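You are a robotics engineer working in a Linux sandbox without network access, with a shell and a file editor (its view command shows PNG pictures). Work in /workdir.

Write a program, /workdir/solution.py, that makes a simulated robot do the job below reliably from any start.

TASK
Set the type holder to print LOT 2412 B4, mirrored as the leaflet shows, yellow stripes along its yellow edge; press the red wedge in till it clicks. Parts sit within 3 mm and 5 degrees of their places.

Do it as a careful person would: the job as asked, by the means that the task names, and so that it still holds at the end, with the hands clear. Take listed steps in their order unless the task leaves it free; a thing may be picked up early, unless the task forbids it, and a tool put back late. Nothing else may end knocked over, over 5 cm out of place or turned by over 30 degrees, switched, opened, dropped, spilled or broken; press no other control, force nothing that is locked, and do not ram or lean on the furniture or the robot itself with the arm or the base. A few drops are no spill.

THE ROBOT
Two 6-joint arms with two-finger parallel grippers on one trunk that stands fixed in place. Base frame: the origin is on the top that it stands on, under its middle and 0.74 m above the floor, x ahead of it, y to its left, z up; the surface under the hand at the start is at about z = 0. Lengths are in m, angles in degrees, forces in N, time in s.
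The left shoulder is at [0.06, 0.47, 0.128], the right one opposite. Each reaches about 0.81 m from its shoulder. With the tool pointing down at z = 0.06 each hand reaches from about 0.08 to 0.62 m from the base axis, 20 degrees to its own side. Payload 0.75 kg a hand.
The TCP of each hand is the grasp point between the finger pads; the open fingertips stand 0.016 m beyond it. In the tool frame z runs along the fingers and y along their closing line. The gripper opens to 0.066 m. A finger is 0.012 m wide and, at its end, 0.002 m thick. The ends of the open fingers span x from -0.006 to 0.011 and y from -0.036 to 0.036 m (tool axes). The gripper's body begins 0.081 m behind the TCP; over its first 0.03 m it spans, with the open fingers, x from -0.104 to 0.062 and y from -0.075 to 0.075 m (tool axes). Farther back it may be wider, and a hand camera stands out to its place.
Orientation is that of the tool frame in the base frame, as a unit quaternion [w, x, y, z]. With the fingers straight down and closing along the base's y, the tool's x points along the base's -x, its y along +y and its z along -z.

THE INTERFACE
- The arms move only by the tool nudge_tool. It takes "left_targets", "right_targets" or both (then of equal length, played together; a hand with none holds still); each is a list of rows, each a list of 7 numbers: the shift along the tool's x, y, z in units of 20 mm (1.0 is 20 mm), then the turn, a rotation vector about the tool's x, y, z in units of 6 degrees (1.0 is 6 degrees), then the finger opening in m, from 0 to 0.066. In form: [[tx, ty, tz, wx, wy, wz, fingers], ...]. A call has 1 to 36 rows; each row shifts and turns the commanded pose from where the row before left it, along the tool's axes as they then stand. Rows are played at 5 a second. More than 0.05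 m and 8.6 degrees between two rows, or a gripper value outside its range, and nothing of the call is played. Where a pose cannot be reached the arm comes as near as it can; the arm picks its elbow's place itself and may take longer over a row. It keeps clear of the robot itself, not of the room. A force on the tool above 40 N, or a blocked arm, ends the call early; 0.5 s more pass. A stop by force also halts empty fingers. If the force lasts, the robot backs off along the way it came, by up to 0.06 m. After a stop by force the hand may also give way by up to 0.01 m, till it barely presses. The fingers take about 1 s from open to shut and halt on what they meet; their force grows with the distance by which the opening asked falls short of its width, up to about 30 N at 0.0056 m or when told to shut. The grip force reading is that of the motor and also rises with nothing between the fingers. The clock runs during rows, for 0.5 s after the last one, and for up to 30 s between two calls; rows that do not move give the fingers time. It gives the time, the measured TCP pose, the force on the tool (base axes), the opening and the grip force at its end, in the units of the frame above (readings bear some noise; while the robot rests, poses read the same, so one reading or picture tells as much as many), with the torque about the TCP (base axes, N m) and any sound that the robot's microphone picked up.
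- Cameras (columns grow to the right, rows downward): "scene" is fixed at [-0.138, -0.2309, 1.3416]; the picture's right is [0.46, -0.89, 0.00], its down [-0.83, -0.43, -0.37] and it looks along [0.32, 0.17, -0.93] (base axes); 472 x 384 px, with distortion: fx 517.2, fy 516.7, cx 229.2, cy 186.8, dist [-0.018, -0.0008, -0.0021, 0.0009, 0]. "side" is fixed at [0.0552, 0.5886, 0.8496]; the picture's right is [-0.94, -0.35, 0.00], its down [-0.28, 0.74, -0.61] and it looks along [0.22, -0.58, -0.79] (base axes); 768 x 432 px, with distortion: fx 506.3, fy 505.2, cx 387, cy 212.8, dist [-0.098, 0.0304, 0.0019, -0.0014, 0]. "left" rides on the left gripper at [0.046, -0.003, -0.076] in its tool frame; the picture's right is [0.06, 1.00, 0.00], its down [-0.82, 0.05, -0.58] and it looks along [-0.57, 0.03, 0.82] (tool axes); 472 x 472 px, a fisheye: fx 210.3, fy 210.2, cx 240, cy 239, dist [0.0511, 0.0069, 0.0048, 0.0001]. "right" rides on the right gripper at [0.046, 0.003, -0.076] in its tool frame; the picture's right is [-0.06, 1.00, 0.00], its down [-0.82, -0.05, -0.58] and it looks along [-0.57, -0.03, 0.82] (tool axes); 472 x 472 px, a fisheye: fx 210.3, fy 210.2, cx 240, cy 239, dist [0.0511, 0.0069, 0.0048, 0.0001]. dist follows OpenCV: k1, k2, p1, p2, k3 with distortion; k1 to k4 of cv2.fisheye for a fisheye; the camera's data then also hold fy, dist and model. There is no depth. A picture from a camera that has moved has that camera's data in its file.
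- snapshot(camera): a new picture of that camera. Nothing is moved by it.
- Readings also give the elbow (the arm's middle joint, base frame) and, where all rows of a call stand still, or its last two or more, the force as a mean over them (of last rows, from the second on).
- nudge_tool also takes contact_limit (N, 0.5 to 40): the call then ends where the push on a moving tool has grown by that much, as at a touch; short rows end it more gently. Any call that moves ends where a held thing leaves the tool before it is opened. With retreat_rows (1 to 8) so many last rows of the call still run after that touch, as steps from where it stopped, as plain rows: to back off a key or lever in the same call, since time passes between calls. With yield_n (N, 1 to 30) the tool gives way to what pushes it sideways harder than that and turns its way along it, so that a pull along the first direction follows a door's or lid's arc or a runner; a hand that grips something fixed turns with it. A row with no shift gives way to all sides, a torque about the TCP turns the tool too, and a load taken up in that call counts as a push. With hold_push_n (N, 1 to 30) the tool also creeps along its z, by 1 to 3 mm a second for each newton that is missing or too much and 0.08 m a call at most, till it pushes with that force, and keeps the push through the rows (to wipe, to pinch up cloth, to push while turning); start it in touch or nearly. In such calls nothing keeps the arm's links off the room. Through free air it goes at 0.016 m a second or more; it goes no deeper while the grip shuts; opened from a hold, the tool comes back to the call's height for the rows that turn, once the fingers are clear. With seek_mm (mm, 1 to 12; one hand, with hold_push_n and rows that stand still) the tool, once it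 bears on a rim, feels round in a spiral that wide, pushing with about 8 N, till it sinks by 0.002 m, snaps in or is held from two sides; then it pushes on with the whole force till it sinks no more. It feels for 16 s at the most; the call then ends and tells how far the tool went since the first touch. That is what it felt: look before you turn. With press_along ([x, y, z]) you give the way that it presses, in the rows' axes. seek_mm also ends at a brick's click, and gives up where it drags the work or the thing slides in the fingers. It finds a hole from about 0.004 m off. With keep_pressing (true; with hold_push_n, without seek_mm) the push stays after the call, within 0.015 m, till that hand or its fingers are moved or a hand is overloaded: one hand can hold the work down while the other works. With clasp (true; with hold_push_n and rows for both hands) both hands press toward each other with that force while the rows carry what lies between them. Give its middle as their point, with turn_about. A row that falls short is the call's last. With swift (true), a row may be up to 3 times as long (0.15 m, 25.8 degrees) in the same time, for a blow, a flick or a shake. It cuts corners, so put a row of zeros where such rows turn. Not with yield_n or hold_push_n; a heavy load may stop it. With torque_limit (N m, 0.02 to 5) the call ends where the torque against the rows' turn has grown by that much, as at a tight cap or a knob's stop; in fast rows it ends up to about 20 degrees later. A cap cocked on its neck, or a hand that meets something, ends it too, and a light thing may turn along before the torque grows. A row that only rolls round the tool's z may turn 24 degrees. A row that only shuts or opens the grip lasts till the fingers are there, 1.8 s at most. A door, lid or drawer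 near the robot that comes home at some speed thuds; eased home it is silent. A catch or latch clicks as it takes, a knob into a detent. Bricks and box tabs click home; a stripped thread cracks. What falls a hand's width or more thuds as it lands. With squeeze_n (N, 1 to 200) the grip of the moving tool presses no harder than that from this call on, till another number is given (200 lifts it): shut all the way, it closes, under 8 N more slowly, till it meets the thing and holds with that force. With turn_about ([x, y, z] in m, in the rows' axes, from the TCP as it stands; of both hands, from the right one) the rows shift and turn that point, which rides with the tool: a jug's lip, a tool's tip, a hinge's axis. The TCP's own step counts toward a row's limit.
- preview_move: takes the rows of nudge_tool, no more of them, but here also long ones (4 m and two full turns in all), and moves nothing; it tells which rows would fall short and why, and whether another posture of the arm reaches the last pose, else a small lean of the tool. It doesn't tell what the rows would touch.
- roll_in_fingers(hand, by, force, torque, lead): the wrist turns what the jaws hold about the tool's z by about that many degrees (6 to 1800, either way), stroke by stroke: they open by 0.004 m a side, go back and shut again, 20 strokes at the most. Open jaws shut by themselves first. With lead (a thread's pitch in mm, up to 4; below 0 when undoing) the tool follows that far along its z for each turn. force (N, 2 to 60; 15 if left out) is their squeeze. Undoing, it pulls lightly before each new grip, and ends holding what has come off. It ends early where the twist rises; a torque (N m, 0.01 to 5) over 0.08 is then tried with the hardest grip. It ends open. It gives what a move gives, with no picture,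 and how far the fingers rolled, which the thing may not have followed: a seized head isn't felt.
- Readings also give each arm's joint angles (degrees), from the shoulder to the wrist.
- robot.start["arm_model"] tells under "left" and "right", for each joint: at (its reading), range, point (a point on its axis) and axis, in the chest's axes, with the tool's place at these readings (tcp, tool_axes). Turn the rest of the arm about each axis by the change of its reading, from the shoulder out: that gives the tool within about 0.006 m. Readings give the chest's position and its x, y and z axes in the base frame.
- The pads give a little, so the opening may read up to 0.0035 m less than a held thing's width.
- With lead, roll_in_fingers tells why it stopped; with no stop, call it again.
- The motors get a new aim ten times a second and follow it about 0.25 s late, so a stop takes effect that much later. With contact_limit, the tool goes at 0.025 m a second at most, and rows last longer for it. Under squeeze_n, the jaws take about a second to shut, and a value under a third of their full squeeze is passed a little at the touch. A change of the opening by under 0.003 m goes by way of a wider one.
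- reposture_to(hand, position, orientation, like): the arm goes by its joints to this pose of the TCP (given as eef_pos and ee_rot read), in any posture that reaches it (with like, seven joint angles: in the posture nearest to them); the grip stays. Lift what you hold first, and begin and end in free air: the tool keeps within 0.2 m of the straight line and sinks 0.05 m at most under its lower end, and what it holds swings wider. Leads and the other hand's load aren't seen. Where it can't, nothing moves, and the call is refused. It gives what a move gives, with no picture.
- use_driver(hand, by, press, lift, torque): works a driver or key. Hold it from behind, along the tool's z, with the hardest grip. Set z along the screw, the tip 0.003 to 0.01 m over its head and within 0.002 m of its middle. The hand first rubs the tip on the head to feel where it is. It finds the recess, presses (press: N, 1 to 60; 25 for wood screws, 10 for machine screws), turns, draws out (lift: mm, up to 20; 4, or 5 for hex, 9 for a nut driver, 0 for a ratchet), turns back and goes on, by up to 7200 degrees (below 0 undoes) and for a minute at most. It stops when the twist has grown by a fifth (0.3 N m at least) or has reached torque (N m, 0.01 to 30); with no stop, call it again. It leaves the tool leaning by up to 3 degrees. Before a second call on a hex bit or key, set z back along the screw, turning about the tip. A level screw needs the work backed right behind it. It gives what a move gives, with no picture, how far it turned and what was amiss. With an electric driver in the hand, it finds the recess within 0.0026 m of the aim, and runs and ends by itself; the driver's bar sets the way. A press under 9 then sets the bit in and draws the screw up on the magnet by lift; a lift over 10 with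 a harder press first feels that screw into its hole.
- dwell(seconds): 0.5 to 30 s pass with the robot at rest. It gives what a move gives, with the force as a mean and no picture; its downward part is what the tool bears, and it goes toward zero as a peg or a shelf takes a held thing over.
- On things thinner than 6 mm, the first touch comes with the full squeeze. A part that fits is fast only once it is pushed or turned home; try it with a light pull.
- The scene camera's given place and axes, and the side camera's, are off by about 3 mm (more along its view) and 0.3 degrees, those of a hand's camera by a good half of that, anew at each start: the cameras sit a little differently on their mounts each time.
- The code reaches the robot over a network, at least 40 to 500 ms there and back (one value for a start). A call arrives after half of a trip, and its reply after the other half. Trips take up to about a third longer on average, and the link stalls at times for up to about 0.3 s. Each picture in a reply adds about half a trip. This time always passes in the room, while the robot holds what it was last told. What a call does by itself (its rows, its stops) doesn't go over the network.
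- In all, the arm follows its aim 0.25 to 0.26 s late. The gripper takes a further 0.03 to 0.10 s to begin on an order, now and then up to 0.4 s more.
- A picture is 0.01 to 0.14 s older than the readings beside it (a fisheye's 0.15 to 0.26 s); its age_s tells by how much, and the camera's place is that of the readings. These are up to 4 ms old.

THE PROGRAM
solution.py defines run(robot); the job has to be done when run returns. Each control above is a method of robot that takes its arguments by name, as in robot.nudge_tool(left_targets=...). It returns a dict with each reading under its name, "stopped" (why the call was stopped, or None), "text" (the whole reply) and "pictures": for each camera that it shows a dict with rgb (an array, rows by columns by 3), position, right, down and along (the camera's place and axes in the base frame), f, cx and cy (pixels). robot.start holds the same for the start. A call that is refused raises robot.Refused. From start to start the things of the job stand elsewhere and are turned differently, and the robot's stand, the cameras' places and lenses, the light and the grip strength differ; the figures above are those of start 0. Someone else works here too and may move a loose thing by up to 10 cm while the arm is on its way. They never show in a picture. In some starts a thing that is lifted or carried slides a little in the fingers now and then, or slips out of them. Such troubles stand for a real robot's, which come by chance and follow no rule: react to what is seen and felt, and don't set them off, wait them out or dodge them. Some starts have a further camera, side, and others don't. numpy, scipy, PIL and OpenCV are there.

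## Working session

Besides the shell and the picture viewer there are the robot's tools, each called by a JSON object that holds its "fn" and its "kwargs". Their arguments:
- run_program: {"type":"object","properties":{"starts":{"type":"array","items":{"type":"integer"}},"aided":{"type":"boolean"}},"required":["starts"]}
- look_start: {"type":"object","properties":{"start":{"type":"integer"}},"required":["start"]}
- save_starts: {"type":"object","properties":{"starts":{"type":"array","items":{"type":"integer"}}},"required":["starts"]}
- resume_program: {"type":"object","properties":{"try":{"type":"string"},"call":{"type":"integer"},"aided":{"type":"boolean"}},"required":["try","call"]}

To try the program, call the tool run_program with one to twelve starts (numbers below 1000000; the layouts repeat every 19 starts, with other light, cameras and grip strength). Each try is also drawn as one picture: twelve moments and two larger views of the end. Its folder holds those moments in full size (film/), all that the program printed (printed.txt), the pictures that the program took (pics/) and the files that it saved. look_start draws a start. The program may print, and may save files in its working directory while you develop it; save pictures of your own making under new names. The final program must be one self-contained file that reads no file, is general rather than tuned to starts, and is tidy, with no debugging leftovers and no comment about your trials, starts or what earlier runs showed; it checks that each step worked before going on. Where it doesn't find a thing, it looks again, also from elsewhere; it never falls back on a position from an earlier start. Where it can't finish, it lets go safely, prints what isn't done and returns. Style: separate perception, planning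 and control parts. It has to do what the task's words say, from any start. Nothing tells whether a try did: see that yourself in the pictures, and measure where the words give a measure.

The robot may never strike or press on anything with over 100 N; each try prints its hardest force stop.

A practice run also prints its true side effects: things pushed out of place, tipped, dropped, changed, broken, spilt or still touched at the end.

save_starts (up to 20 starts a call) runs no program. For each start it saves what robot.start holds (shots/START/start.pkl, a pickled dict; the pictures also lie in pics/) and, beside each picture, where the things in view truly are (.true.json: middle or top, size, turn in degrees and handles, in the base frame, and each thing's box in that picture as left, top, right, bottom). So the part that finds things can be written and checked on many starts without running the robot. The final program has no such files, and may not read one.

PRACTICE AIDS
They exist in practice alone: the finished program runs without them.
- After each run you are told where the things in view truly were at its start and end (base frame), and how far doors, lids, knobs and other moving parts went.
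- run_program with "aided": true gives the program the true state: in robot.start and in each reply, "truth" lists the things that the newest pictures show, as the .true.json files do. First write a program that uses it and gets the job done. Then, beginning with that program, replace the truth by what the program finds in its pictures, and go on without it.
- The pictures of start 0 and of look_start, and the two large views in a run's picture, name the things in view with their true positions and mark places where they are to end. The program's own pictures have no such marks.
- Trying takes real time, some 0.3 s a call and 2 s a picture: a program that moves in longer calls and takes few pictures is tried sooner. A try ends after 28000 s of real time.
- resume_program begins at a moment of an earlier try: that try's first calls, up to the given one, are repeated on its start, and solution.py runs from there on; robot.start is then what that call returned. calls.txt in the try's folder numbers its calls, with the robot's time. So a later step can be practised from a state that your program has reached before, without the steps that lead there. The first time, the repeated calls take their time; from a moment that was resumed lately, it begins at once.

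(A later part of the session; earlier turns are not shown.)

```bash
cd /workdir && cat src/e_find.py
```

```text
# ---------------------------------------------------------------- perception: finding things

TABLE = span((-60, -580, -1000), (640, 580, 1000))
SIGHT = 0.33


def blobs(view, screens):
    """Places that are darker, yellower or redder than the ground round them, with the kinds that could lie there."""
    cell = 2.5 * MM
    tints, known, points = view.flatten(np.r_[view.eye[:2], 0.012], 130, cell, screens)
    rays = points - view.eye
    distance = np.linalg.norm(rays, axis=-1)
    known &= (distance < SIGHT) & (-rays[..., 2] > 0.6 * distance) & TABLE.holds(points)
    if known.sum() < 200:
        return []
    light = brightness(tints)
    cues = np.dstack([np.log(light / 25) / 2.5, 0.2 + 0.6 * tints[..., 1:] / light[..., None]])
    cues[~known] = np.median(cues[known], 0)
    ground = cv2.medianBlur(np.clip(cues * 255, 0, 255).astype(np.uint8), 25) / np.float32(255)
    lighter, yellower, redder = np.moveaxis((cues - ground) * np.float32([2.5, 1 / 0.6, 1 / 0.6]) * known[..., None], -1, 0)
    dark = cv2.morphologyEx(np.clip(-lighter, 0, 0.8), cv2.MORPH_CLOSE, np.ones((5, 5)))
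    odd = np.dstack([(dark + np.clip(lighter, 0, 0.4)) / 0.15,
                     (np.clip(yellower, 0, 0.5) + 0.3 * np.clip(lighter, 0, 0.3)) / 0.07, np.clip(redder, 0, 0.8) / 0.15])
    odd = cv2.GaussianBlur(odd, (0, 0), 2.2) - cv2.GaussianBlur(odd, (0, 0), 8) * 0.7
    most = odd.max(-1)
    known &= -rays[..., 2] > 0.7 * distance
    rows, columns = np.nonzero((most == cv2.dilate(most, np.ones((13, 13)))) & (most > 1) & known)
    order = np.argsort(-most[rows, columns])[:30]
    return [(points[row, column], [kind for kind, cue in zip(FORMS, odd[row, column]) if cue > 0.6])
            for row, column in zip(rows[order], columns[order])]


def placing_doubt(view, point, across=6 * MM, height=2.5 * MM):
    """How far a thing that rests near this point may be off its guessed pose."""
    shift, angle = view.doubt
    height = np.linalg.norm([height, shift, angle * np.linalg.norm((point - view.eye)[:2])])
    return np.array([across, across, height, angle + 0.3 * DEG, angle + 0.3 * DEG, 12 * DEG])


def mottle(face):
    """How many times brighter a face's light parts are than its dark ones."""
    dark, light = np.percentile(face[:, 0], [15, 90])
    return light / dark


def identify(view, sighting, screens):
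    """Checks a fitted form's colours and reads its glyph. Sets its merit, which is zero for a false find."""
    form = sighting.form
    faces, ground = face_colours(view, form, sighting.pose)
    if 2 not in faces or len(ground) < 3 or sighting.shown < 0.6 or sighting.support < 0.4:
        return
    light, yellow, red = np.array([np.median(face, 0) for face in faces.values()]).T
    ground = np.percentile(ground, 65, 0)
    even = mottle(faces[2]) < (1.8 if form.rest == "end" else 1.35)
    if form.kind == "wedge":
        genuine = even and (red > np.maximum(yellow, ground[RED] + 0.15)).all()
    elif form.kind == "space":
        golden = (yellow > ground[YELLOW] + 0.12) & (yellow > 1.3 * red)
        glaring = light > 1.1 * ground[0]
        genuine = even and (golden | glaring).all() and (golden.any() or sighting.weakest > 0.6) and sighting.weakest > 0.3
    elif form.directed:
        face = sighting.pose @ frame(None, 2 * form.middle)
        reading = read_face(view, face, screens=screens)
        genuine = reading is not None and reading[0].max() > 0.7 and striped(view, face)
        sighting.reading = reading[0] if genuine else None
    else:
        bluer = yellow[-1] < ground[YELLOW] - 0.05
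        genuine = even and light[-1] < (0.95 if bluer else 0.75) * ground[0] and (bluer or yellow[-1] < 0.12) and sighting.weakest > 0.2
        slant = unit(view.eye - form.box(sighting.pose).pose[:3, 3]) @ sighting.pose[:3, 0]
        if form.rest != "down" and 0 in faces and abs(slant) > 0.45:
            sighting.faced = True
            if (mottle(faces[0]) > 1.45) != (slant > 0):
                sighting.turn_round()
    if genuine:
        sighting.merit = sighting.support + {"upright": 0.08, "side": 0, "end": -0.06, "down": -0.06}[form.rest]
        sighting.merit += 0 if sighting.reading is None else sighting.reading.max() - 0.6


def striped(view, face):
    """Whether a type's face is yellower at its foot than at its head."""
    points = np.array([[(x, y, 0) for x in (-4, 0, 4)] for y in (STRIPE_Y, 3, 9)]) * MM
    tints = view.sample(view.pixels(apply(face, points)))
    yellow = (tints[..., YELLOW] / brightness(tints)).mean(1)
    return yellow[0] > yellow[1:].mean() + 0.04


def confirm(view, form, guess, screens):
    """The piece of this form that the picture shows near a guessed pose, or None."""
    sighting = fit_edges(view, form, guess, placing_doubt(view, guess[:3, 3]), screens=screens)
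    if sighting is not None:
        identify(view, sighting, screens)
    return sighting if sighting is not None and sighting.merit > 0 else None


def track(view, form, pose, screens):
    """A known piece where it is expected, or None. Clear edges will do where glare or the fingers spoil the rest."""
    wide = round(4 * MM * view.focal[0] / np.linalg.norm(pose[:3, 3] - view.eye))
    found = []
    for reach in [3] + [wide] * (wide > 3):
        sighting = fit_edges(view, form, pose, placing_doubt(view, pose[:3, 3]), reach, screens)
        if sighting is not None:
            identify(view, sighting, screens)
            if not sighting.merit and sighting.distance < 0.17 and sighting.support > 0.6 and sighting.weakest > 0.25:
                sighting.merit = sighting.support
            found.append(sighting)
            if sighting.merit > 0.75 and sighting.weakest > 0.4:
                break
    return max((item for item in found if item.merit > 0), key=lambda item: item.merit, default=None)


def examine(view, point, kinds, screens=(), level=1 * MM):
    """The piece of one of these kinds that best explains the picture at a point, or None."""
    foot = view.eye + (point - view.eye) * (view.eye[2] - level - 0.011) / (view.eye[2] - point[2])
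    foot[2] = level
    found = []
    for score, guess in coarse_faces(view, foot, 17 * MM) if "type" in kinds else ():
        found.append(confirm(view, FORMS["type"][0], guess, screens) if score > 0.5 else None)
    if not any(sighting and sighting.reading.max() > 0.85 for sighting in found):
        forms = [form for kind in kinds for form in FORMS[kind]]
        guesses = sorted(zip(coarse_poses(view, forms, foot, 12 * MM, 1.25 * MM, screens), forms), key=lambda item: -item[0][0])
        for rank, ((score, guess), form) in enumerate(guesses):
            if score > 0.3 and (rank < 3 or form.rest == "upright"):
                found += [confirm(view, form, guess @ flat_frame(0, 0, 0, yaw), screens) for yaw in (0, np.pi)[:1 + form.directed]]
    best = max(filter(None, found), key=lambda item: item.merit, default=None)
    return best if best and best.shown > 0.85 and best.merit > 0.6 else None


def find_pieces(view, screens=(), tracked=()):
    """All loose pieces that the picture shows, given some that were found where they were expected."""
    settled = [sighting.form.box(sighting.pose) for sighting in tracked if sighting.merit > 0.95]
    found = [examine(view, point, kinds, screens) for point, kinds in blobs(view, screens)
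             if not any(box.hides(view.eye, point, 5 * MM) for box in settled)]
    kept = []
    for sighting in sorted(filter(None, found + list(tracked)), key=lambda item: -item.merit):
        if all(apart(sighting.pose, other.pose) > 0.016 for other in kept):
            kept.append(sighting)
    return kept


def plainly_shown(view, box, screens):
    """Whether a piece in this box could hardly be overlooked."""
    ray = box.pose[:3, 3] - view.eye
    distance = np.linalg.norm(ray)
    return distance < 0.29 and -ray[2] > 0.75 * distance and view.shows(box.corners(), None, screens).all()


def find_load(view, form, seen, mount, screens):
    """The piece between the fingers, which may have slid or swung from where it was last seen; or None."""
    axes = np.abs((mount @ seen)[:3, :3].T)
    doubt = np.r_[axes @ [0.4, 1, 0.2] * MM, axes @ [0.3, 0.7, 0.5] * DEG]
    return fit_edges(view, form, view.pose @ seen, doubt, 3, screens)


def check_slot(view, label, pose, screens):
    """Whether the named piece stands upright near this pose in the holder (None if hidden), and its shift along the row."""
    form = upright_form(label)
    face = pose @ frame(None, 2 * form.middle)
    top = apply(face, np.array(list(itertools.product((-0.2, 0, 0.2), (-0.3, 0, 0.3), [0]))) * form.size)
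    ray = view.eye - face[:3, 3]
    if ray[2] < 0.65 * np.linalg.norm(ray) or not view.shows(top, None, screens).all():
        return None, 0
    if form.kind == "type":
        reading = read_face(view, face, (3.5, 1))
        if reading is None:
            return None, 0
        glyph = GLYPHS.index(label)
        score, shift = reading[0][glyph], reading[1][glyph]
        right = score > max(0.7, reading[0].max() - 0.03) and striped(view, face @ frame(None, shift))
        return right, shift[0] * right
    tints = view.sample(view.pixels(top))
    yellow, red = np.median(tints[:, 1:] / brightness(tints)[:, None], 0)
    return (red > 0.5 if form.kind == "wedge" else yellow > 0.12 or np.median(brightness(tints)) > 230), 0


def holder_boxes(pose):
    return [span((-103, -26.5, 0), (103, 26.5, 22)).placed(pose), span((-10, 26, 0), (10, 102, 22)).placed(pose)]


def row_boxes(pose, row):
    """The boxes of the pieces in a holder; `row` holds their labels and their places along it."""
    return [upright_form(label).box(pose @ frame(None, (x, 0, FLOOR))) for label, x in row]


def coarse_holder(view, screens):
    """The pose at which a bluish block with a yellow stripe and a dark handle best matches the picture."""
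    cell = 4 * MM
    tints, known, points = view.flatten(np.r_[view.eye[:2], 0.022], 150, cell / 2, screens)
    known &= TABLE.holds(points)
    if known.sum() < 1000:
        return None
    light = brightness(tints)
    yellow = tints[..., YELLOW] / light
    cues = [np.clip((np.median(yellow[known]) - yellow) / 0.12, -0.5, 1), np.clip(np.log(np.median(light[known]) / light), 0, 0.6),
            np.clip(cv2.morphologyEx(yellow, cv2.MORPH_TOPHAT, np.ones((5, 5))) / 0.2, 0, 1)]
    cues = [cv2.blur(np.float32(cue * known), (2, 2))[::2, ::2] for cue in cues]
    grid = np.dstack(np.meshgrid(*[np.arange(-31, 32) * cell / MM] * 2))
    parts = (100, -19, 26), (116, -40, 40), (8, 45, 100), (26, 45, 100), (88, -25, -17.5), (88, -34, -8)
    best = -np.inf, None
    for yaw in np.arange(72) * 5 * DEG:
        x, y = np.moveaxis(grid @ turn(Z * yaw)[:2, :2], -1, 0)
        masks = [np.float32((np.abs(x) < half) & (y > near) & (y < far)) for half, near, far in parts]
        score = sum(cv2.filter2D(cue, -1, inner / inner.sum() - (outer - inner) / (outer - inner).sum(), borderType=cv2.BORDER_CONSTANT)
                    for cue, inner, outer in zip(cues, masks[::2], masks[1::2]))
        if score.max() > best[0]:
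            row, column = np.unravel_index(score.argmax(), score.shape)
            best = score.max(), flat_frame(*points[2 * row, 2 * column, :2], 0, yaw)
    return best[1] if best[0] > 0.55 else None


def lengthwise(view, pose, row):
    """How far the holder is from a pose along its length, by its ends, its handle and the glyphs set in it."""
    ends, shifts, score = HOLDER_ENDS, np.arange(-60, 61) * MM, []
    for shift in shifts:
        there = pose @ frame(None, X * shift)
        index, tint = ends.edges_from(apply(inverse(there), view.eye))
        points = apply(there, ends.points[index] + 1e-4 * np.stack([0 * ends.out[index], ends.along[index], ends.out[index]]))
        pixels, along, out = view.pixels(points)
        normals = unit(along - pixels)[:, ::-1] * (1, -1)
        normals *= np.sign((normals * (out - pixels)).sum(1))[:, None]
        miss, strength = edge_offsets(view, pixels, normals, tint, 2)
        shown = view.shows(points[0], pixels, row_boxes(there, row[:1] + row[-1:]))
        score.append((shown * np.where(tint == YELLOW, 2, 1) * (strength * np.exp(-0.5 * (miss / 1.3) ** 2) - 0.25)).sum())
    steps = np.arange(-160, 161)
    points = apply(pose, np.stack(np.meshgrid(steps, 11.7 - np.arange(20), [35.5]), -1)[:, :, 0] * MM)
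    light = -view.sample(view.pixels(points))[..., DARK]
    shown = np.convolve(view.shows(points).mean(0), np.ones(14) / 14, "valid") > 0.8
    for label, x in row:
        if label in GLYPHS:
            face = cv2.GaussianBlur(np.float32(FACES[..., GLYPHS.index(label)]), (0, 0), 0.8)
            match = cv2.matchTemplate(light, face, cv2.TM_CCOEFF_NORMED)[0]
            score += 10 * np.interp((shifts + x) / MM, steps[:-13] + 6.5, np.maximum(match - 0.6, 0) * shown, 0, 0)
    return shifts[np.argmax(score - np.minimum(np.abs(shifts) / (5 * MM), 1.5 + np.abs(shifts) / 0.04))]


def fit_holder(view, guess, off, row):
    """The holder as fitted from a guess that is `off` (m) at the most sideways, or None."""
    doubt = placing_doubt(view, guess[:3, 3], off, 0.3 * MM)
    doubt[5] = off / 0.1
    first = np.clip((off + view.doubt[0]) * view.focal[0] / np.linalg.norm(view.eye - guess[:3, 3] - 2 * HOLDER.middle), 3, 12)
    sides = fit_edges(view, HOLDER_SIDES, guess, doubt, first, row_boxes(guess, row))
    if sides is None or sides.support < 0.3:
        return None
    guess = sides.pose @ frame(None, X * lengthwise(view, sides.pose, row))
    sighting = fit_edges(view, HOLDER, guess, doubt, min(first, 4), row_boxes(guess, row))
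    return sighting if sighting and sighting.support > 0.45 and sighting.marked > 0.45 and sighting.weakest > 0.15 else None


def find_holder(view, expected, row):
    """The holder where it is expected, or else wherever the picture shows it; or None."""
    for off in () if expected is None else (2.5 * MM, 7 * MM):
        sighting = fit_holder(view, expected, off, row)
        if sighting is not None:
            return sighting
    guess = coarse_holder(view, ())
    sighting = None if guess is None else fit_holder(view, guess, 7 * MM, row)
    return sighting if sighting and sighting.shown > 0.5 else None


def leaflet_boxes(pose):
    """The leaning board, and the stand behind it."""
    return [span((-210, 0, -4), (210, 303, 0)).placed(pose @ LEAFLET_FACE), span((-200, 90, 0), (200, 195, 150)).placed(pose)]


def find_leaflet(views, around, back, steps):
    """Score and pose (middle of its foot) of the leaflet, searched for up to `back` before and behind a pose."""
    def ink(light, known):
        mean = cv2.GaussianBlur(light * known, (0, 0), 3) / (cv2.GaussianBlur(known, (0, 0), 3) + 1e-3)
        return np.tanh((mean - light) / (0.25 * mean + 1e-3)) * known

    cell = 7.5 * MM
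    pattern = cv2.resize(1 - 0.18 * LEAFLET_PRINT, None, fx=2, fy=2)
    pattern = ink(pattern, np.ones_like(pattern))
    aside = int(2.5 * back / cell)
    grid = np.stack(np.meshgrid(np.arange(-27.5 - aside, 28 + aside), np.arange(39.5, 0, -1), [0.0]), -1)[:, :, 0] * cell
    best = 0, None
    for y, yaw in itertools.product(np.linspace(-back, back, steps[0]), np.linspace(-2, 2, steps[1]) * back):
        pose = around @ flat_frame(0, y, 0, yaw)
        points = apply(pose @ LEAFLET_FACE, grid)
        strip = 0
        for view in views:
            pixels = view.pixels(points)
            strip = strip + ink(brightness(view.sample(pixels)), np.float32(view.shows(points, pixels)))
        score = cv2.matchTemplate(strip, pattern, cv2.TM_CCORR_NORMED)[0]
        if score.max() > best[0]:
            best = score.max(), pose @ frame(None, X * (score.argmax() - aside) * cell)
    return best


def find_trays(views, screens):
    """Boxes round the large patches that are more orange than the table."""
    cell, middle = 3 * MM, np.array([0.29, 0, 0.008])
    total, count = 0, 1e-6
    for view in views:
        tints, known, points = view.flatten(middle, 190, cell, screens)
        distance = np.linalg.norm(points - view.eye, axis=-1)
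        known &= TABLE.holds(points) & (distance < 0.5)
        if known.any():
            orange = tints[..., 1:].sum(-1) / brightness(tints)
            weight = known / distance ** 3
            total, count = total + weight * (orange - np.percentile(orange[known], 35)), count + weight
    orange = np.float32(total / count)
    mask = np.uint8(orange > max(0.05, 0.45 * np.percentile(orange[count > 1], 96)))
    mask = cv2.morphologyEx(cv2.morphologyEx(mask, cv2.MORPH_CLOSE, np.ones((3, 3))), cv2.MORPH_OPEN, np.ones((7, 7)))
    trays = []
    for contour in cv2.findContours(mask, cv2.RETR_EXTERNAL, cv2.CHAIN_APPROX_SIMPLE)[0]:
        centre, size, angle = cv2.minAreaRect(contour)
        if min(size) * cell > 0.08:
            pose = flat_frame(*middle[:2] + (np.array(centre) - 190) * cell, 0.005, angle * DEG)
            trays.append(Box(pose, np.r_[(np.array(size) + 1) * cell / 2, 0.005]))
    return trays
```

```bash
cd /workdir && cat src/f_map.py src/g_world.py
```

```text
# ---------------------------------------------------------------- perception: map and calibration

LEVEL = [0, 1, 2, 5]


@dataclass(eq=False)
class Thing:
    """Something that rests level. `pose` is the mean of all pictures, `latest` what the newest one says."""
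    form: Form
    pose: np.ndarray
    anchor: np.ndarray
    doubt: np.ndarray
    latest: np.ndarray
    reading: np.ndarray = None
    faced: bool = False
    clarity: float = 0.0
    view: View = None
    misses: int = 0

    @classmethod
    def at(cls, sighting, level, leeway):
        """A thing as first sighted, whose foot is within about `leeway` of a level."""
        pose = flat_frame(*sighting.pose[:2, 3], level, heading(sighting.pose[:3, 0]))
        return cls(sighting.form, pose, pose, np.array([0.1, 0.1, leeway, 1]), pose)

    def note(self, sighting, view):
        """Counts a sighting in. Near pictures weigh far more in the reading of the glyph."""
        self.view, self.misses, self.clarity = view, 0, max(self.clarity, sighting.merit / sighting.distance)
        self.faced |= sighting.faced
        if sighting.reading is not None:
            weighted = sighting.reading * (0.2 / sighting.distance) ** 4
            self.reading = weighted if self.reading is None else self.reading + weighted

    @property
    def label(self):
        if self.form.kind != "type":
            return self.form.kind
        return None if self.reading is None else GLYPHS[self.reading.argmax()]

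    @property
    def box(self):
        return self.form.box(self.latest)


@dataclass(eq=False)
class Look:
    """A hand camera's picture in the calibration. `slip` is what the arm's model leaves unexplained."""
    model: Kinematics
    joints: np.ndarray
    slip: np.ndarray = field(default_factory=lambda: np.zeros(6))
    ties: list = field(default_factory=list)

    def camera(self):
        return stepped(self.model.camera(self.joints)[0], self.slip)


class Calibration:
    """Finds the arms' errors and the things' places that best agree with all pictures."""

    SLIP = spread(0.4, 0.12)

    def __init__(self, models):
        self.looks = []
        self.index = {model: np.arange(18) + 18 * k for k, model in enumerate(models)}
        self.models = models
        self.covariance = np.diag(np.tile(Kinematics.ERROR_SPREAD, len(models)) ** 2)

    def doubt(self, look):
        """Deviation of the camera's height and of its tilt, as the model tells them."""
        camera, slope = look.model.camera(look.joints)
        slope, index = np.kron(np.eye(2), camera[:3, :3]) @ slope, self.index[look.model]
        variance = np.diag(slope @ self.covariance[np.ix_(index, index)] @ slope.T + self.SLIP)
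        return np.sqrt(variance[2]), np.sqrt(variance[3:5].mean())

    @staticmethod
    def noise(sighting):
        floor = spread(0.15, 0.1) if sighting.form is HOLDER else spread(0.2 + 1.5 * sighting.distance, 1)
        return np.linalg.inv(sighting.weight) + floor

    def agrees(self, look, thing, sighting):
        """Whether a sighting can be of this thing, unmoved."""
        camera, slope = look.model.camera(look.joints)
        relative = inverse(camera) @ thing.pose
        miss, lever = difference(sighting.seen, relative), -step_map(relative)
        rows, index, scatter = lever @ slope, self.index[look.model], lever @ self.SLIP @ lever.T + self.noise(sighting)
        if thing in self.index:
            rows, index = np.hstack([rows, np.eye(6)[:, LEVEL]]), np.r_[index, self.index[thing]]
        else:
            scatter[LEVEL, LEVEL] += thing.doubt ** 2
        scatter += rows @ self.covariance[np.ix_(index, index)] @ rows.T
        scatter += spread(0.6, 0.5) if thing.form is HOLDER else spread(1.2, 2.5)
        return miss @ np.linalg.solve(scatter, miss) < 25

    def tie(self, look, thing, sighting):
        if not look.ties:
            self.looks = self.looks[:30] + self.looks[30:][-60:] + [look]
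        look.ties.append([thing, sighting.seen, np.linalg.inv(self.noise(sighting)), True])

    def solve(self, rounds):
        things = list(dict.fromkeys(tie[0] for look in self.looks for tie in look.ties))
        self.index, size = {model: self.index[model] for model in self.models}, 18 * len(self.models)
        for items, count in (things, 4), (self.looks, 6):
            self.index.update({item: size + count * k + np.arange(count) for k, item in enumerate(items)})
            size += count * len(items)
        for _ in range(rounds):
            matrix, pull = self.equations(things, size)
            step = -np.linalg.solve(matrix, pull)
            for model in self.models:
                model.errors = model.errors + step[self.index[model]]
            for look in self.looks:
                look.slip = look.slip + step[self.index[look]]
            for thing in things:
                thing.pose = stepped(thing.pose, np.eye(6)[:, LEVEL] @ step[self.index[thing]])
        self.covariance = np.linalg.inv(matrix)

    def equations(self, things, size):
        """Normal equations. A tie counts less the worse it fits, but in full the first time."""
        matrix, pull = np.zeros((size, size)), np.zeros(size)
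        priors = [(model, model.errors, Kinematics.ERROR_SPREAD ** 2) for model in self.models]
        priors += [(look, look.slip, np.diag(self.SLIP)) for look in self.looks]
        priors += [(thing, difference(thing.anchor, thing.pose)[LEVEL], thing.doubt ** 2) for thing in things]
        for item, miss, variance in priors:
            matrix[self.index[item], self.index[item]] = 1 / variance
            pull[self.index[item]] = miss / variance
        for look in self.looks:
            camera, slope = look.model.camera(look.joints)
            back, slope = inverse(stepped(camera, look.slip)), np.hstack([slope, np.eye(6)])
            for tie in look.ties:
                thing, seen, weight, fresh = tie
                relative = back @ thing.pose
                miss = difference(seen, relative)
                weight, tie[3] = weight if fresh else weight / (1 + miss @ weight @ miss / 12), False
                rows = np.hstack([-step_map(relative) @ slope, np.eye(6)[:, LEVEL]])
                index = np.concatenate([self.index[look.model], self.index[look], self.index[thing]])
                matrix[index[:, None], index] += rows.T @ weight @ rows
                pull[index] += rows.T @ weight @ miss
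        return matrix, pull


def levelled(sighting, camera, near):
    """The pose at the height of `near` and without tilt that best agrees with a sighting."""
    free = [0, 1, 5]
    miss = difference(camera @ sighting.seen, near)
    matrix = sighting.weight[np.ix_(free, free)] + np.diag(1 / np.array([0.7 * MM, 0.7 * MM, 1 * DEG]) ** 2)
    x, y, yaw = -np.linalg.solve(matrix, (sighting.weight @ miss)[free])
    return near @ flat_frame(x, y, 0, yaw)


# ---------------------------------------------------------------- perception: the state of the table

ROW = ["L", "O", "T", "space", "2", "4", "1", "2", "space", "B", "4", "wedge"]
WIDTHS = np.array([10 if label == "space" else 16 for label in ROW]) * MM
SLOTS = 91 * MM - np.cumsum(WIDTHS) + WIDTHS / 2

POLE = [span((-20, -20, 0), (20, 20, 900))] + [span((-45, -19, 0), (45, 19, 60)).placed(flat_frame(0, 0, 0, k * np.pi / 4)) for k in range(4)]
ARM_FEET = [span((60 - half, y - half, 0), (60 + half, y + half, top)) for y in (-470, 470) for half, top in ((92, 12), (50, 170))]
WALL = span((695, -900, 0), (900, 900, 900))
CORNERS = [span((x, 290 * side, 0), (900, 900 * side, top)) for x, top in ((565, 90), (600, 140)) for side in (-1, 1)]
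GROUND = np.array([(x, y, 0.01) for x in np.arange(0, 0.57, 0.02) for y in np.arange(-0.56, 0.57, 0.02)])


@dataclass(eq=False)
class Load:
    """A piece in the fingers. `seen` is its pose to the hand's camera."""
    thing: Thing
    seen: np.ndarray
    visible: bool = False


class World:
    """What the pictures tell of the table, the holder and the row that stands in it."""

    def __init__(self, start, models):
        self.calibration = Calibration(models)
        scene = start["pictures"]["scene"]
        self.leaflet_score, self.leaflet = find_leaflet([View(scene, camera_frame(scene))], flat_frame(0.47, 0, 0, -90 * DEG), 0.12, (37, 9))
        self.holder, self.pieces, self.trays, self.views = None, [], [], []
        self.row, self.traces = [], {}
        self.unseen = np.ones(len(GROUND))

    def fixtures(self):
        return leaflet_boxes(self.leaflet @ frame(None, -8 * MM * Y)) + POLE + ARM_FEET + [WALL]

    def contents(self):
        return list(zip(ROW, self.row))

    def holder_boxes(self):
        return [] if self.holder is None else holder_boxes(self.holder.latest) + row_boxes(self.holder.latest, self.contents())

    def entry(self, gap):
        """Where along the channel the next piece would stand, a gap away from the row."""
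        return SLOTS[len(self.row)] - gap + min(0, self.row[-1] - SLOTS[len(self.row) - 1] if self.row else 0)

    def add_to_row(self, x):
        """Notes a new piece, which has pushed the others along."""
        self.row.append(x)
        shortfall = np.minimum(np.array(self.row) - SLOTS[:len(self.row)], 0)
        self.row = list(SLOTS[:len(self.row)] + np.maximum.accumulate(shortfall[::-1])[::-1])

    def labelled(self, label):
        return [thing for thing in self.pieces if thing.label == label]

    def missing(self):
        wanted = ROW[len(self.row):]
        return [label for k, label in enumerate(wanted) if wanted[:k + 1].count(label) > len(self.labelled(label))]

    def suspect(self, point):
        """Marks the ground round a point as the first to be searched, the nearer the sooner."""
        distance = np.linalg.norm((GROUND - point)[:, :2], axis=1)
        self.unseen = np.where(distance < 0.14, 10 + 100 * (distance < 0.04), np.minimum(self.unseen, 1))

    def forget(self, thing):
        self.pieces.remove(thing)
        self.traces[thing.label] = thing.latest[:3, 3]

    def loosen_holder(self):
        """Allows for the holder having shifted a little."""
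        pose = self.holder.latest
        self.holder = Thing(HOLDER, pose, pose, np.array([3 * MM, 3 * MM, 0.05 * MM, 2 * DEG]), pose)

    def take_in(self, model, joints, width, load, picture):
        """Adds a hand camera's picture to the map and the calibration, and returns it as a view."""
        look = Look(model, joints)
        view = View(picture, look.camera(), self.calibration.doubt(look))
        if load is not None:
            sighting = find_load(view, load.thing.form, load.seen, model.camera_mount(), self.holder_boxes()[:1])
            load.visible = sighting is not None
            load.seen = inverse(view.pose) @ sighting.pose if sighting else load.seen
            view.load = load.thing.form.box(load.seen)
        view.screens, view.fingers = self.fixtures(), finger_outline(model.camera_mount(), width)
        pairs = []
        for note in self.note_holder, self.note_pieces:
            pairs += note(look, view)
            if len(pairs) > len(look.ties):
                self.adjust(look, view, pairs)
        model.mend = view.pose @ inverse(model.camera(joints)[0])
        self.note_ground(view)
        return view

    def adjust(self, look, view, pairs):
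        """Corrects the view's pose and the things' places by the sightings paired with them."""
        for thing, sighting in pairs[len(look.ties):]:
            self.calibration.tie(look, thing, sighting)
        self.calibration.solve(2 if view.doubt[1] < 0.5 * DEG else 4)
        view.pose, view.doubt = look.camera(), self.calibration.doubt(look)
        for thing in filter(None, self.pieces + [self.holder]):
            thing.latest = thing.pose
        for thing, sighting in pairs:
            thing.latest = levelled(sighting, view.pose, thing.pose)

    def note_holder(self, look, view):
        known = self.holder is not None and self.holder.misses == 0
        if known:
            points = apply(self.holder.latest, HOLDER.points)
            shown = np.mean(view.shows(points) & (np.linalg.norm(points - view.eye, axis=1) < 0.4))
            if shown < 0.3:
                return []
        expected = None if self.holder is None else self.holder.latest
        sighting = find_holder(view, expected, self.contents())
        if sighting is None:
            if known and shown > 0.45:
                self.holder.misses += 1
            return []
        if self.holder is None or not self.calibration.agrees(look, self.holder, sighting):
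            self.holder = Thing.at(sighting, 0, 0.05 * MM)
            self.holder.misses = 3
        whole = view.shows(apply(sighting.pose, HOLDER.points)).mean() > 0.7
        self.holder.misses, self.holder.view = 0 if whole else max(self.holder.misses - 1, 0), view
        return [(self.holder, sighting)]

    def note_pieces(self, look, view):
        screens = self.holder_boxes()
        plain = [thing for thing in self.pieces if plainly_shown(view, thing.box, screens)]
        tracked = [track(view, thing.form, thing.latest, screens) for thing in self.pieces
                   if np.linalg.norm(thing.latest[:3, 3] - view.eye) < SIGHT and view.shows(thing.box.corners()).mean() > 0.6]
        pairs = []
        for sighting in find_pieces(view, screens, list(filter(None, tracked))):
            thing = min(self.pieces, key=lambda thing: apart(thing.latest, sighting.pose), default=None)
            if thing is None or apart(thing.latest, sighting.pose) > 0.016 + view.doubt[0]:
                thing = None
            elif thing in dict(pairs):
                continue
            elif not self.same(look, thing, sighting):
                telling = thing in plain or sighting.faced > thing.faced and sighting.form is thing.form
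                if not telling and sighting.merit / sighting.distance < 0.8 * thing.clarity:
                    continue
                self.pieces.remove(thing)
                thing = None
            if thing is None:
                thing = Thing.at(sighting, 2 * MM, 2.5 * MM)
                self.pieces.append(thing)
            thing.note(sighting, view)
            pairs.append((thing, sighting))
        for thing in plain:
            if thing.view is not view and thing in self.pieces:
                thing.misses += 1 + (np.linalg.norm(thing.latest[:3, 3] - view.eye) < 0.19)
                if thing.misses > 1:
                    self.forget(thing)
        return pairs

    def same(self, look, thing, sighting):
        """Whether a sighting shows this thing as it stood. Turns the sighting round to match where its ends look alike."""
        if sighting.form is not thing.form:
            return False
        if not sighting.form.directed and not sighting.faced and sighting.pose[:3, 0] @ thing.latest[:3, 0] < 0:
            sighting.turn_round()
        return sighting.pose[:3, 0] @ thing.latest[:3, 0] > 0.9 and self.calibration.agrees(look, thing, sighting)

    def note_ground(self, view):
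        rays = GROUND - view.eye
        distance = np.linalg.norm(rays, axis=1)
        framed = np.all([view.frames(GROUND + 0.02 * way) for way in (X, -X, Y, -Y)], 0)
        self.unseen[framed & view.shows(GROUND) & (distance < 0.31) & (-rays[:, 2] > 0.78 * distance)] = 0
        self.unseen[np.any([box.holds(GROUND, 5 * MM) for box in self.fixtures()], 0)] = 0
        self.views = self.views[-24:] + [view]

    def note_furniture(self):
        """Finds the trays and the leaflet in the pictures so far, from their corrected poses."""
        views = [view for view in self.views if view.doubt[1] < 0.6 * DEG]
        if views:
            self.trays = find_trays(views, self.holder_boxes())
            for view in views:
                view.screens = POLE
            score, pose = find_leaflet(views, self.leaflet, *((0.02, (13, 5)) if self.leaflet_score > 0.3 else (0.12, (37, 9))))
            if score > 0.3:
                self.leaflet_score, self.leaflet = score, pose

    def read_row(self, view):
        """Updates the places of the row's pieces. Tells for each whether it stands right, or None if it does not show."""
        holder = self.holder.latest
        boxes, verdicts = row_boxes(holder, self.contents()), []
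        for index, (label, x) in enumerate(self.contents()):
            screens = boxes[:index] + boxes[index + 1:]
            verdict, shift = check_slot(view, label, holder @ frame(None, (x, 0, FLOOR)), screens)
            self.row[index] = x + shift
            verdicts.append(verdict)
        return verdicts
```

```bash
cd /workdir && cat src/h_plan.py src/i_arm.py
```

```text
# ---------------------------------------------------------------- planning

DOWN = np.diag([-1.0, 1.0, -1.0])
TRAVEL = 0.085
SIDE_GAP = 4 * MM
TABLE_TOP = span((-300, -900, -100), (900, 900, 0))
HAND_BODY = [span((-108, -79, -115), (66, 79, -77)), span((-139, -39, -165), (-60, 39, -107)),
             span((-58, -58, -240), (58, 58, -111)), span((22, -24, -100), (74, 24, -66))]
FINGER = [((-1.5, 0, 12), (9, 4, 15.5)), ((-3.5, 0, 7), (10, 6.5, 12)), ((-7, 0, -2), (11, 10.5, 7)),
          ((-13, 0, -18), (13, 18, -2)), ((-21, 0, -40), (16, 28, -18)), ((-32, 0, -81), (22, 43, -40))]


def hand_boxes(opening):
    aside = Y * opening / 2 / MM
    return HAND_BODY + [span((low + aside) * (1, side, 1), (high + aside) * (1, side, 1)) for low, high in FINGER for side in (-1, 1)]


def raised(pose):
    return moved(pose, Z * max(TRAVEL - pose[2, 3], 0))


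@dataclass
class Grip:
    """The tool's pose in a piece's frame, the finger opening before it shuts, and how awkward it is."""
    tool: np.ndarray
    width: float
    opening: float
    cost: float


def grip_on(form, yaw, pitch, aside=0.0, spare=14 * MM):
    """A grip from above, closing along the form's y at yaw 0. A positive pitch leans the hand along the turned x."""
    tips = {"type": 11, "space": 10, "wedge": 14}[form.kind] * MM if form.rest == "upright" else max(3.5 * MM, form.size[2] / 2 - 4 * MM)
    pad = np.array([aside, 0, tips + 3.5 * MM * np.cos(pitch) + 5 * MM * abs(np.sin(pitch))])
    rotation = turn(Z * yaw) @ turn(Y * pitch) @ DOWN
    width = abs(rotation[:, 1] @ form.size) + 0.4 * MM
    return Grip(frame(rotation, pad - rotation @ PAD), width, width + spare, abs(pitch) / (12 * DEG) + (spare < 12 * MM))


@dataclass
class Transfer:
    """One pick and place. `goal` is the piece's pose on the table, or with `slotted` its turn in the holder."""
    model: Kinematics
    thing: Thing
    grip: Grip
    goal: np.ndarray
    slotted: bool
    cost: float


def cheapest(options, cost=lambda option: option.cost):
    best = min(options, key=cost, default=None)
    return best if best is not None and cost(best) < np.inf else None


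class Planner:
    """Chooses grips, places, viewpoints and routes that keep the arm clear of everything known."""

    def __init__(self, world, models):
        self.world, self.models, self.failures = world, models, []

    def obstacles(self, without=None, holder=True):
        rims = [Box(tray.pose @ frame(None, sign * axis * (tray.half - 3 * MM)), np.where(axis, 4 * MM, tray.half))
                for tray in self.world.trays for axis in (X, Y) for sign in (-1, 1)]
        pieces = [thing.box for thing in self.world.pieces if thing is not without]
        fixtures = [Box(box.pose, box.half + 4 * MM) for box in self.world.fixtures()]
        return [TABLE_TOP] + fixtures + rims + pieces + (self.world.holder_boxes() if holder else [])

    @staticmethod
    def clearance(model, joints, boxes, obstacles):
        """The least gap between the obstacles and the forearm or the boxes that ride on the tool."""
        pose = model.pose(joints)
        elbow, wrist = model.elbow(joints), apply(pose, -model.HAND * Z)
        along = unit(wrist - elbow)
        level = unit(np.cross(Z, along))
        forearm = Box(frame(np.array([along, level, np.cross(along, level)]).T, (elbow + wrist) / 2), np.array([0.15, 0.04, 0.04]))
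        return gaps([box.placed(pose) for box in boxes] + [forearm], obstacles).min()

    def misgiving(self, model, *postures):
        """The cost of postures near which this arm has failed before."""
        return 4 * sum(failed is model and np.abs(postures - joints).max(1).min() < 8 * DEG for failed, joints in self.failures)

    def stance(self, model, pose, opening, obstacles):
        """The cost of going straight down to a tool pose; infinite where that cannot be done."""
        high = model.joints_for(raised(pose))
        low = None if high is None else model.joints_for(pose)
        if low is None or np.abs(high - low).max() > 35 * DEG:
            return np.inf
        gap = self.clearance(model, low, hand_boxes(opening), obstacles)
        if gap < 1 * MM:
            return np.inf
        intrusion = max(0, -self.clearance(model, low, hand_boxes(opening), CORNERS)) if pose[0, 3] > 0.4 else 0
        stretch = np.linalg.norm(apply(raised(pose), -model.HAND * Z) - model.shoulder)
        tight = max(0, 6 - gap / MM) / 2 + intrusion / (4 * MM)
        return tight + max(0, stretch - 0.575) / 0.012 + 2 * (abs(low[5]) > 163 * DEG) + self.misgiving(model, low, high)

    def slot_pose(self, x, y=0.0, z=FLOOR):
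        return self.world.holder.latest @ frame(None, (x, y, z))

    def slot_grips(self, form):
        """The ways of holding a piece in which an arm can set it into the next slot: (cost, model, grip, turn)."""
        obstacles, options = self.obstacles(holder=False), []
        for model, yaw, pitch in itertools.product(self.models, (0, np.pi), np.radians([0, -12, 12, -24, 24])):
            grip = grip_on(form, yaw, pitch, -2 * MM * (form.kind == "space"))
            cost = max(self.stance(model, self.slot_pose(self.world.entry(gap)) @ grip.tool, grip.opening, obstacles) for gap in (0, SIDE_GAP))
            for turned in (IDENTITY, flat_frame(0, 0, 0, np.pi))[:2 - form.directed] if cost < np.inf else ():
                held = replace(grip, tool=turned @ grip.tool)
                options.append((cost + grip.cost + 0.7 * (yaw == 0), model, held, turned))
        return sorted(options, key=lambda option: option[0])

    def direct(self, thing, pose, slot_grips):
        """The best way to take an upright piece from a pose straight to its slot, or None."""
        obstacles, best = self.obstacles(thing), None
        for cost, model, grip, turned in slot_grips:
            for narrowing in (0, 6 * MM) if best is None or cost < best.cost else ():
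                total = cost + narrowing / (4 * MM) + self.stance(model, pose @ grip.tool, grip.opening - narrowing, obstacles)
                if total < (np.inf if best is None else best.cost):
                    best = Transfer(model, thing, replace(grip, opening=grip.opening - narrowing), turned, True, total)
        return best

    def picks(self, thing, pose, yaws, pitches):
        """The grips in which an arm can pick a piece up, best first: (cost, model, grip)."""
        obstacles, options = self.obstacles(thing), []
        for model, yaw, pitch, spare in itertools.product(self.models, yaws, pitches, (14 * MM, 8 * MM)):
            grip = grip_on(thing.form, yaw, pitch, 0, spare)
            options.append((grip.cost + self.stance(model, pose @ grip.tool, grip.opening, obstacles), model, grip))
        return sorted((option for option in options if option[0] < np.inf), key=lambda option: option[0])

    def free_spots(self, thing, near):
        """Places on the bare table with room round them, the nearest to a point first."""
        spots = np.array([(x, y, 0) for x in np.arange(0.1, 0.46, 0.02) for y in np.arange(-0.4, 0.41, 0.02)])
        discs = [Box(frame(None, spot + 0.015 * Z), np.array([0.02, 0.02, 0.005])) for spot in spots]
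        room = gaps(discs, self.obstacles(thing)[1:] + [Box(tray.pose, tray.half + 0.02 * Z) for tray in self.world.trays]).min(1)
        cost = np.linalg.norm((spots - near)[:, :2], axis=1) + 4 * np.maximum(0.035 - room, 0)
        cost += 0.15 * np.array([self.world.unseen[np.linalg.norm((GROUND - spot)[:, :2], axis=1) < 0.03].max() > 0 for spot in spots])
        chosen = []
        for index in np.argsort(cost):
            if room[index] > 0.012 and all(np.linalg.norm(spots[index] - spot) > 0.035 for spot in chosen):
                chosen.append(spots[index])
        return chosen[:40]

    def set_down(self, thing, picks, near, sequel, tilt=IDENTITY):
        """The best way to put a piece on the table, tilted so, where the cost `sequel(pose)` of what follows is finite."""
        obstacles, best = self.obstacles(thing), None
        tilt = moved(tilt, -apply(tilt, thing.form.middle) * (1, 1, 0))
        tilt = moved(tilt, -Z * thing.form.box(tilt).corners()[:, 2].min())
        for rank, spot in enumerate(self.free_spots(thing, near) if picks else ()):
            if best is not None and (rank > 5 or best.cost < picks[0][0] + 0.3 * rank + 1):
                break
            for yaw in np.arange(12) * 30 * DEG:
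                pose = flat_frame(*spot, yaw)
                ways = [Transfer(model, thing, grip, pose @ tilt, False, cost + self.stance(model, pose @ tilt @ grip.tool, grip.opening, obstacles))
                        for cost, model, grip in picks[:3]]
                way = cheapest(ways)
                if way is not None and (best is None or way.cost + 0.3 * rank < best.cost):
                    way.cost += 0.3 * rank + sequel(pose)
                    best = cheapest(filter(None, [best, way]))
        return best

    def rolls(self, thing, pose):
        """The picks from which a lying piece can be tipped onto its next face, with the hand leaning to its top."""
        return [option for yaw in (0, np.pi) for option in self.picks(thing, pose, [yaw], np.radians([45, 34]) * np.cos(yaw))]

    def next_transfer(self, thing):
        """The next pick and place that brings a piece nearer to its slot, or None."""
        form, pose = thing.form, thing.latest
        slot_grips = self.slot_grips(FORMS[form.kind][0])
        if not slot_grips:
            return None
        middle = np.array([0.27, 0.08 * np.sign(slot_grips[0][1].shoulder[1]), 0])

        def slot_cost(spot):
            transfer = self.direct(thing, spot, slot_grips[:6])
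            return np.inf if transfer is None else transfer.cost

        def roll_cost(spot):
            return min((cost for cost, _, _ in self.rolls(thing, spot)), default=np.inf)

        if form.rest == "upright":
            options, sequel = [self.direct(thing, pose, slot_grips)], slot_cost
        else:
            options, sequel = [], roll_cost
            for cost, model, grip in sorted(self.rolls(thing, pose), key=lambda option: option[0]):
                for angle in (79, 68) if not any(options) else ():
                    near = (pose[:3, 3] + model.shoulder * (1, 1, 0) + 0.35 * unit(middle - model.shoulder * (1, 1, 0))) / 2
                    options.append(self.set_down(thing, [(cost + (79 - angle) / 5, model, grip)], near, lambda spot: 0, frame(turn(-Y * angle * DEG))))
        best = cheapest(filter(None, options))
        if best is None or best.cost > (4.5 if form.rest == "upright" else 9):
            picks = self.picks(thing, pose, np.arange(4) * np.pi / 2, np.radians([0, -12, 12, -24, 24, -34, 34, 44]))
            relay = self.set_down(thing, picks, middle, sequel)
            if relay is not None and (best is None or relay.cost + 2.5 < best.cost):
                return relay
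        return best

    def viewpoint(self, models, point, aim, appeal=lambda camera: 0, boxes=hand_boxes(0.066)):
        """The model and joints that put a point at `aim` in the tool frame, from a side not yet looked from; or None."""
        obstacles, options = self.obstacles() + CORNERS, []
        for model, yaw, lean in itertools.product(models, np.arange(12) * 30 * DEG, np.radians([0, 14, 28])):
            rotation = turn(unit(np.cross(point - model.shoulder, Z)) * lean) @ turn(Z * yaw) @ DOWN
            pose = frame(rotation, point - rotation @ aim)
            joints = model.joints_for(pose) if pose[2, 3] > TRAVEL - 0.01 else None
            if joints is not None:
                camera = pose @ model.mount
                steps = np.array([difference(view.pose, camera) for view in self.world.views] + [np.ones(6)])
                familiar = np.exp(-((steps / np.repeat([0.08, 50 * DEG], 3)) ** 2).sum(1)).sum()
                options.append((2 * familiar + lean + 0.25 * abs(joints[5]) + self.misgiving(model, joints) - appeal(camera), model, joints))
        for _, model, joints in sorted(options, key=lambda option: option[0]):
            if self.clearance(model, joints, boxes, obstacles) > 0.02:
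                return model, joints
        return None

    def search_view(self, model, wanted):
        """Joints from which most of the wanted ground (weights) shows, and the point aimed at. The joints may be None."""
        weights = np.exp(-((GROUND[:, None] - GROUND[wanted > 0]) ** 2).sum(-1) / 0.12 ** 2) @ wanted[wanted > 0]
        point = GROUND[np.argmax(weights * (wanted > 0))]

        def coverage(camera):
            x, y, z = apply(model.mount @ inverse(camera), GROUND).T - model.mount[:3, 3:]
            return 3 * wanted[(np.abs(x) < 0.4 * z) & (np.abs(y) < 0.75 * z)].sum() / weights.max()

        choice = self.viewpoint([model], point, np.array([0.046, 0, 0.15]), coverage)
        return choice and choice[1], point

    def parking(self, model):
        return model.joints_for(frame(DOWN, model.shoulder * (1, 1, 0) + (0.27, 0, 0.17)))

    def route(self, model, start, goal, boxes):
        """Joint angles to pass through on the way to a goal, or None. A detour backs away, swings over and comes in."""
        obstacles, tucked = self.obstacles() + CORNERS, model.joints_for(frame(DOWN, model.shoulder * (1, 1, 0) + (0.29, 0, 0.12)))
        least = min(self.clearance(model, joints, boxes, obstacles) for joints in (start, goal)) - 2 * MM

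        def free(a, b):
            shares = sorted(np.linspace(0, 1, int(np.abs(b - a).max() / (4 * DEG)) + 2), key=lambda share: abs(share - 0.5))
            return all(self.clearance(model, a + (b - a) * share, boxes, obstacles) >= min(margin, least) for share in shares)

        def exits(joints):
            shifts = [turn(Z * angle) @ (reach, 0, 0.02) for angle in np.arange(6) * 60 * DEG for reach in (0.07, 0.14)]
            stops = [np.r_[joints[0], tucked[1:5], joints[5]]] + [model.joints_for(moved(model.pose(joints), shift)) for shift in shifts]
            return [joints] + [stop for stop in stops if stop is not None and abs(stop[5] - joints[5]) < 1 and free(joints, stop)]

        for margin in 12 * MM, 6 * MM:
            if free(start, goal):
                return [goal]
            ways = [np.array([start, first, last, goal]) for first, last in itertools.product(exits(start), exits(goal))]
            for way in sorted(ways, key=lambda way: np.abs(np.diff(way[:, :3], axis=0)).sum()):
                if free(way[1], way[2]):
                    return [stop for before, stop in zip(way, way[1:]) if (stop != before).any()]
        return None


# ---------------------------------------------------------------- control: one arm

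class Arm:
    """Drives one arm in joint space and makes up for the way its soft joints trail their command."""

    LAG = np.array([0.12, 0.9, 0.42, 0.25, 0.22, 0.15]) * DEG
    STIFFNESS = np.array([150.0, 265.0, 250.0, 100.0, 100.0, 30.0])

    def __init__(self, robot, hand):
        self.robot, self.hand = robot, hand
        self.model = Kinematics(robot.start, hand)
        self.lag, self.bias, self.way = self.LAG.copy(), np.zeros(6), np.zeros(6)
        self.opening, self.clicks = 0.066, 0
        self.read(robot.start)
        self.command = self.joints.copy()

    def read(self, reply):
        w, x, y, z = reply[self.hand + "_ee_rot"]
        pose = frame(Rotation.from_quat([x, y, z, w]).as_matrix(), reply[self.hand + "_eef_pos"])
        coarse = np.radians(reply[self.hand + "_joint angles"])[[0, 1, 3, 4, 5, 6]]
        fine = self.model.nominal_joints(pose, coarse)
        self.joints = coarse if fine is None else fine
        self.width = reply[self.hand + "_width"]
        self.force = np.array(reply[self.hand + "_ft_force"])
        self.clicks += "snap" in str(reply.get("heard"))
        self.reply = reply

    @property
    def pose(self):
        return self.model.pose(self.joints)

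    def play(self, commands):
        """Sends commanded joint angles as rows. Returns whether all of them were played."""
        for first in range(0, len(commands), 36):
            part = commands[first:first + 36]
            poses = [self.model.nominal(joints) for joints in [self.command] + part]
            steps = [difference(a, b) for a, b in zip(poses, poses[1:])]
            rows = [(step[:3] / 0.02).tolist() + (step[3:] / (6 * DEG)).tolist() + [self.opening] for step in steps]
            self.read(self.robot.nudge_tool(**{self.hand + "_targets": rows}))
            self.command = part[-1]
            if self.reply["stopped"]:
                self.command, self.way = self.joints + self.bias, np.zeros(6)
                return False
        return True

    def between(self, start, end, stride):
        """Commands on the joint-space line from start to end, at most `stride` apart."""
        count = 1
        while True:
            commands = [start + (end - start) * (i / count) for i in range(count + 1)]
            poses = [self.model.nominal(joints) for joints in commands]
            steps = np.array([difference(a, b) for a, b in zip(poses, poses[1:])])
            excess = max(np.linalg.norm(steps[:, :3], axis=1).max() / stride,
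                         np.linalg.norm(steps[:, 3:], axis=1).max() / (8.3 * DEG))
            if excess <= 1:
                return commands[1:]
            count = max(count + 1, int(count * excess))

    def settle(self):
        """Puts half of the standing offset down to the command having drifted from its reckoning."""
        self.command, self.bias = self.command - self.bias / 2, self.bias / 2

    def follow(self, route, free=True, rest=1):
        """Moves through (joints, stride) legs. In free air, the end shows how far each joint trails."""
        commands, command, joints, before = [], self.command, self.joints, self.way.copy()
        start = joints
        for goal, stride in route:
            way = np.where(np.abs(goal - joints) > 0.06 * DEG, np.sign(goal - joints), 0)
            taken_up = command + np.abs(way) * (way - self.way) * self.lag
            end = np.where(way != 0, goal + self.bias + way * self.lag, command)
            if np.abs(taken_up - command).max() > 0.1 * DEG:
                commands += self.between(command, taken_up, 0.045)
            commands += self.between(taken_up, end, stride)
            command, start, joints, self.way = end, joints, goal, np.where(way != 0, way, self.way)
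        if not self.play(commands + [command] * rest):
            return False
        if free:
            surprise = np.where(way != 0, command - self.joints - self.bias - way * self.lag, 0)
            turned = (way * before < 0) & (np.abs(joints - start).max() < 12 * DEG) & (len(route) == 1)
            lag = np.clip(self.lag + 0.25 * turned * way * surprise, 0.4 * self.LAG, 1.8 * self.LAG)
            self.bias += surprise - way * (lag - self.lag)
            self.lag = lag
        return True

    def bear(self, force):
        """Changes the force that the tool puts on what it touches, without steering it aside."""
        change = self.model.jacobian(self.joints)[:3].T @ force / self.STIFFNESS
        end = self.command + change
        return self.play(self.between(self.command, end, 0.004) + [end])

    def set_fingers(self, opening, rows=1):
        self.opening = float(opening)
        return self.play([self.command] * rows)
```

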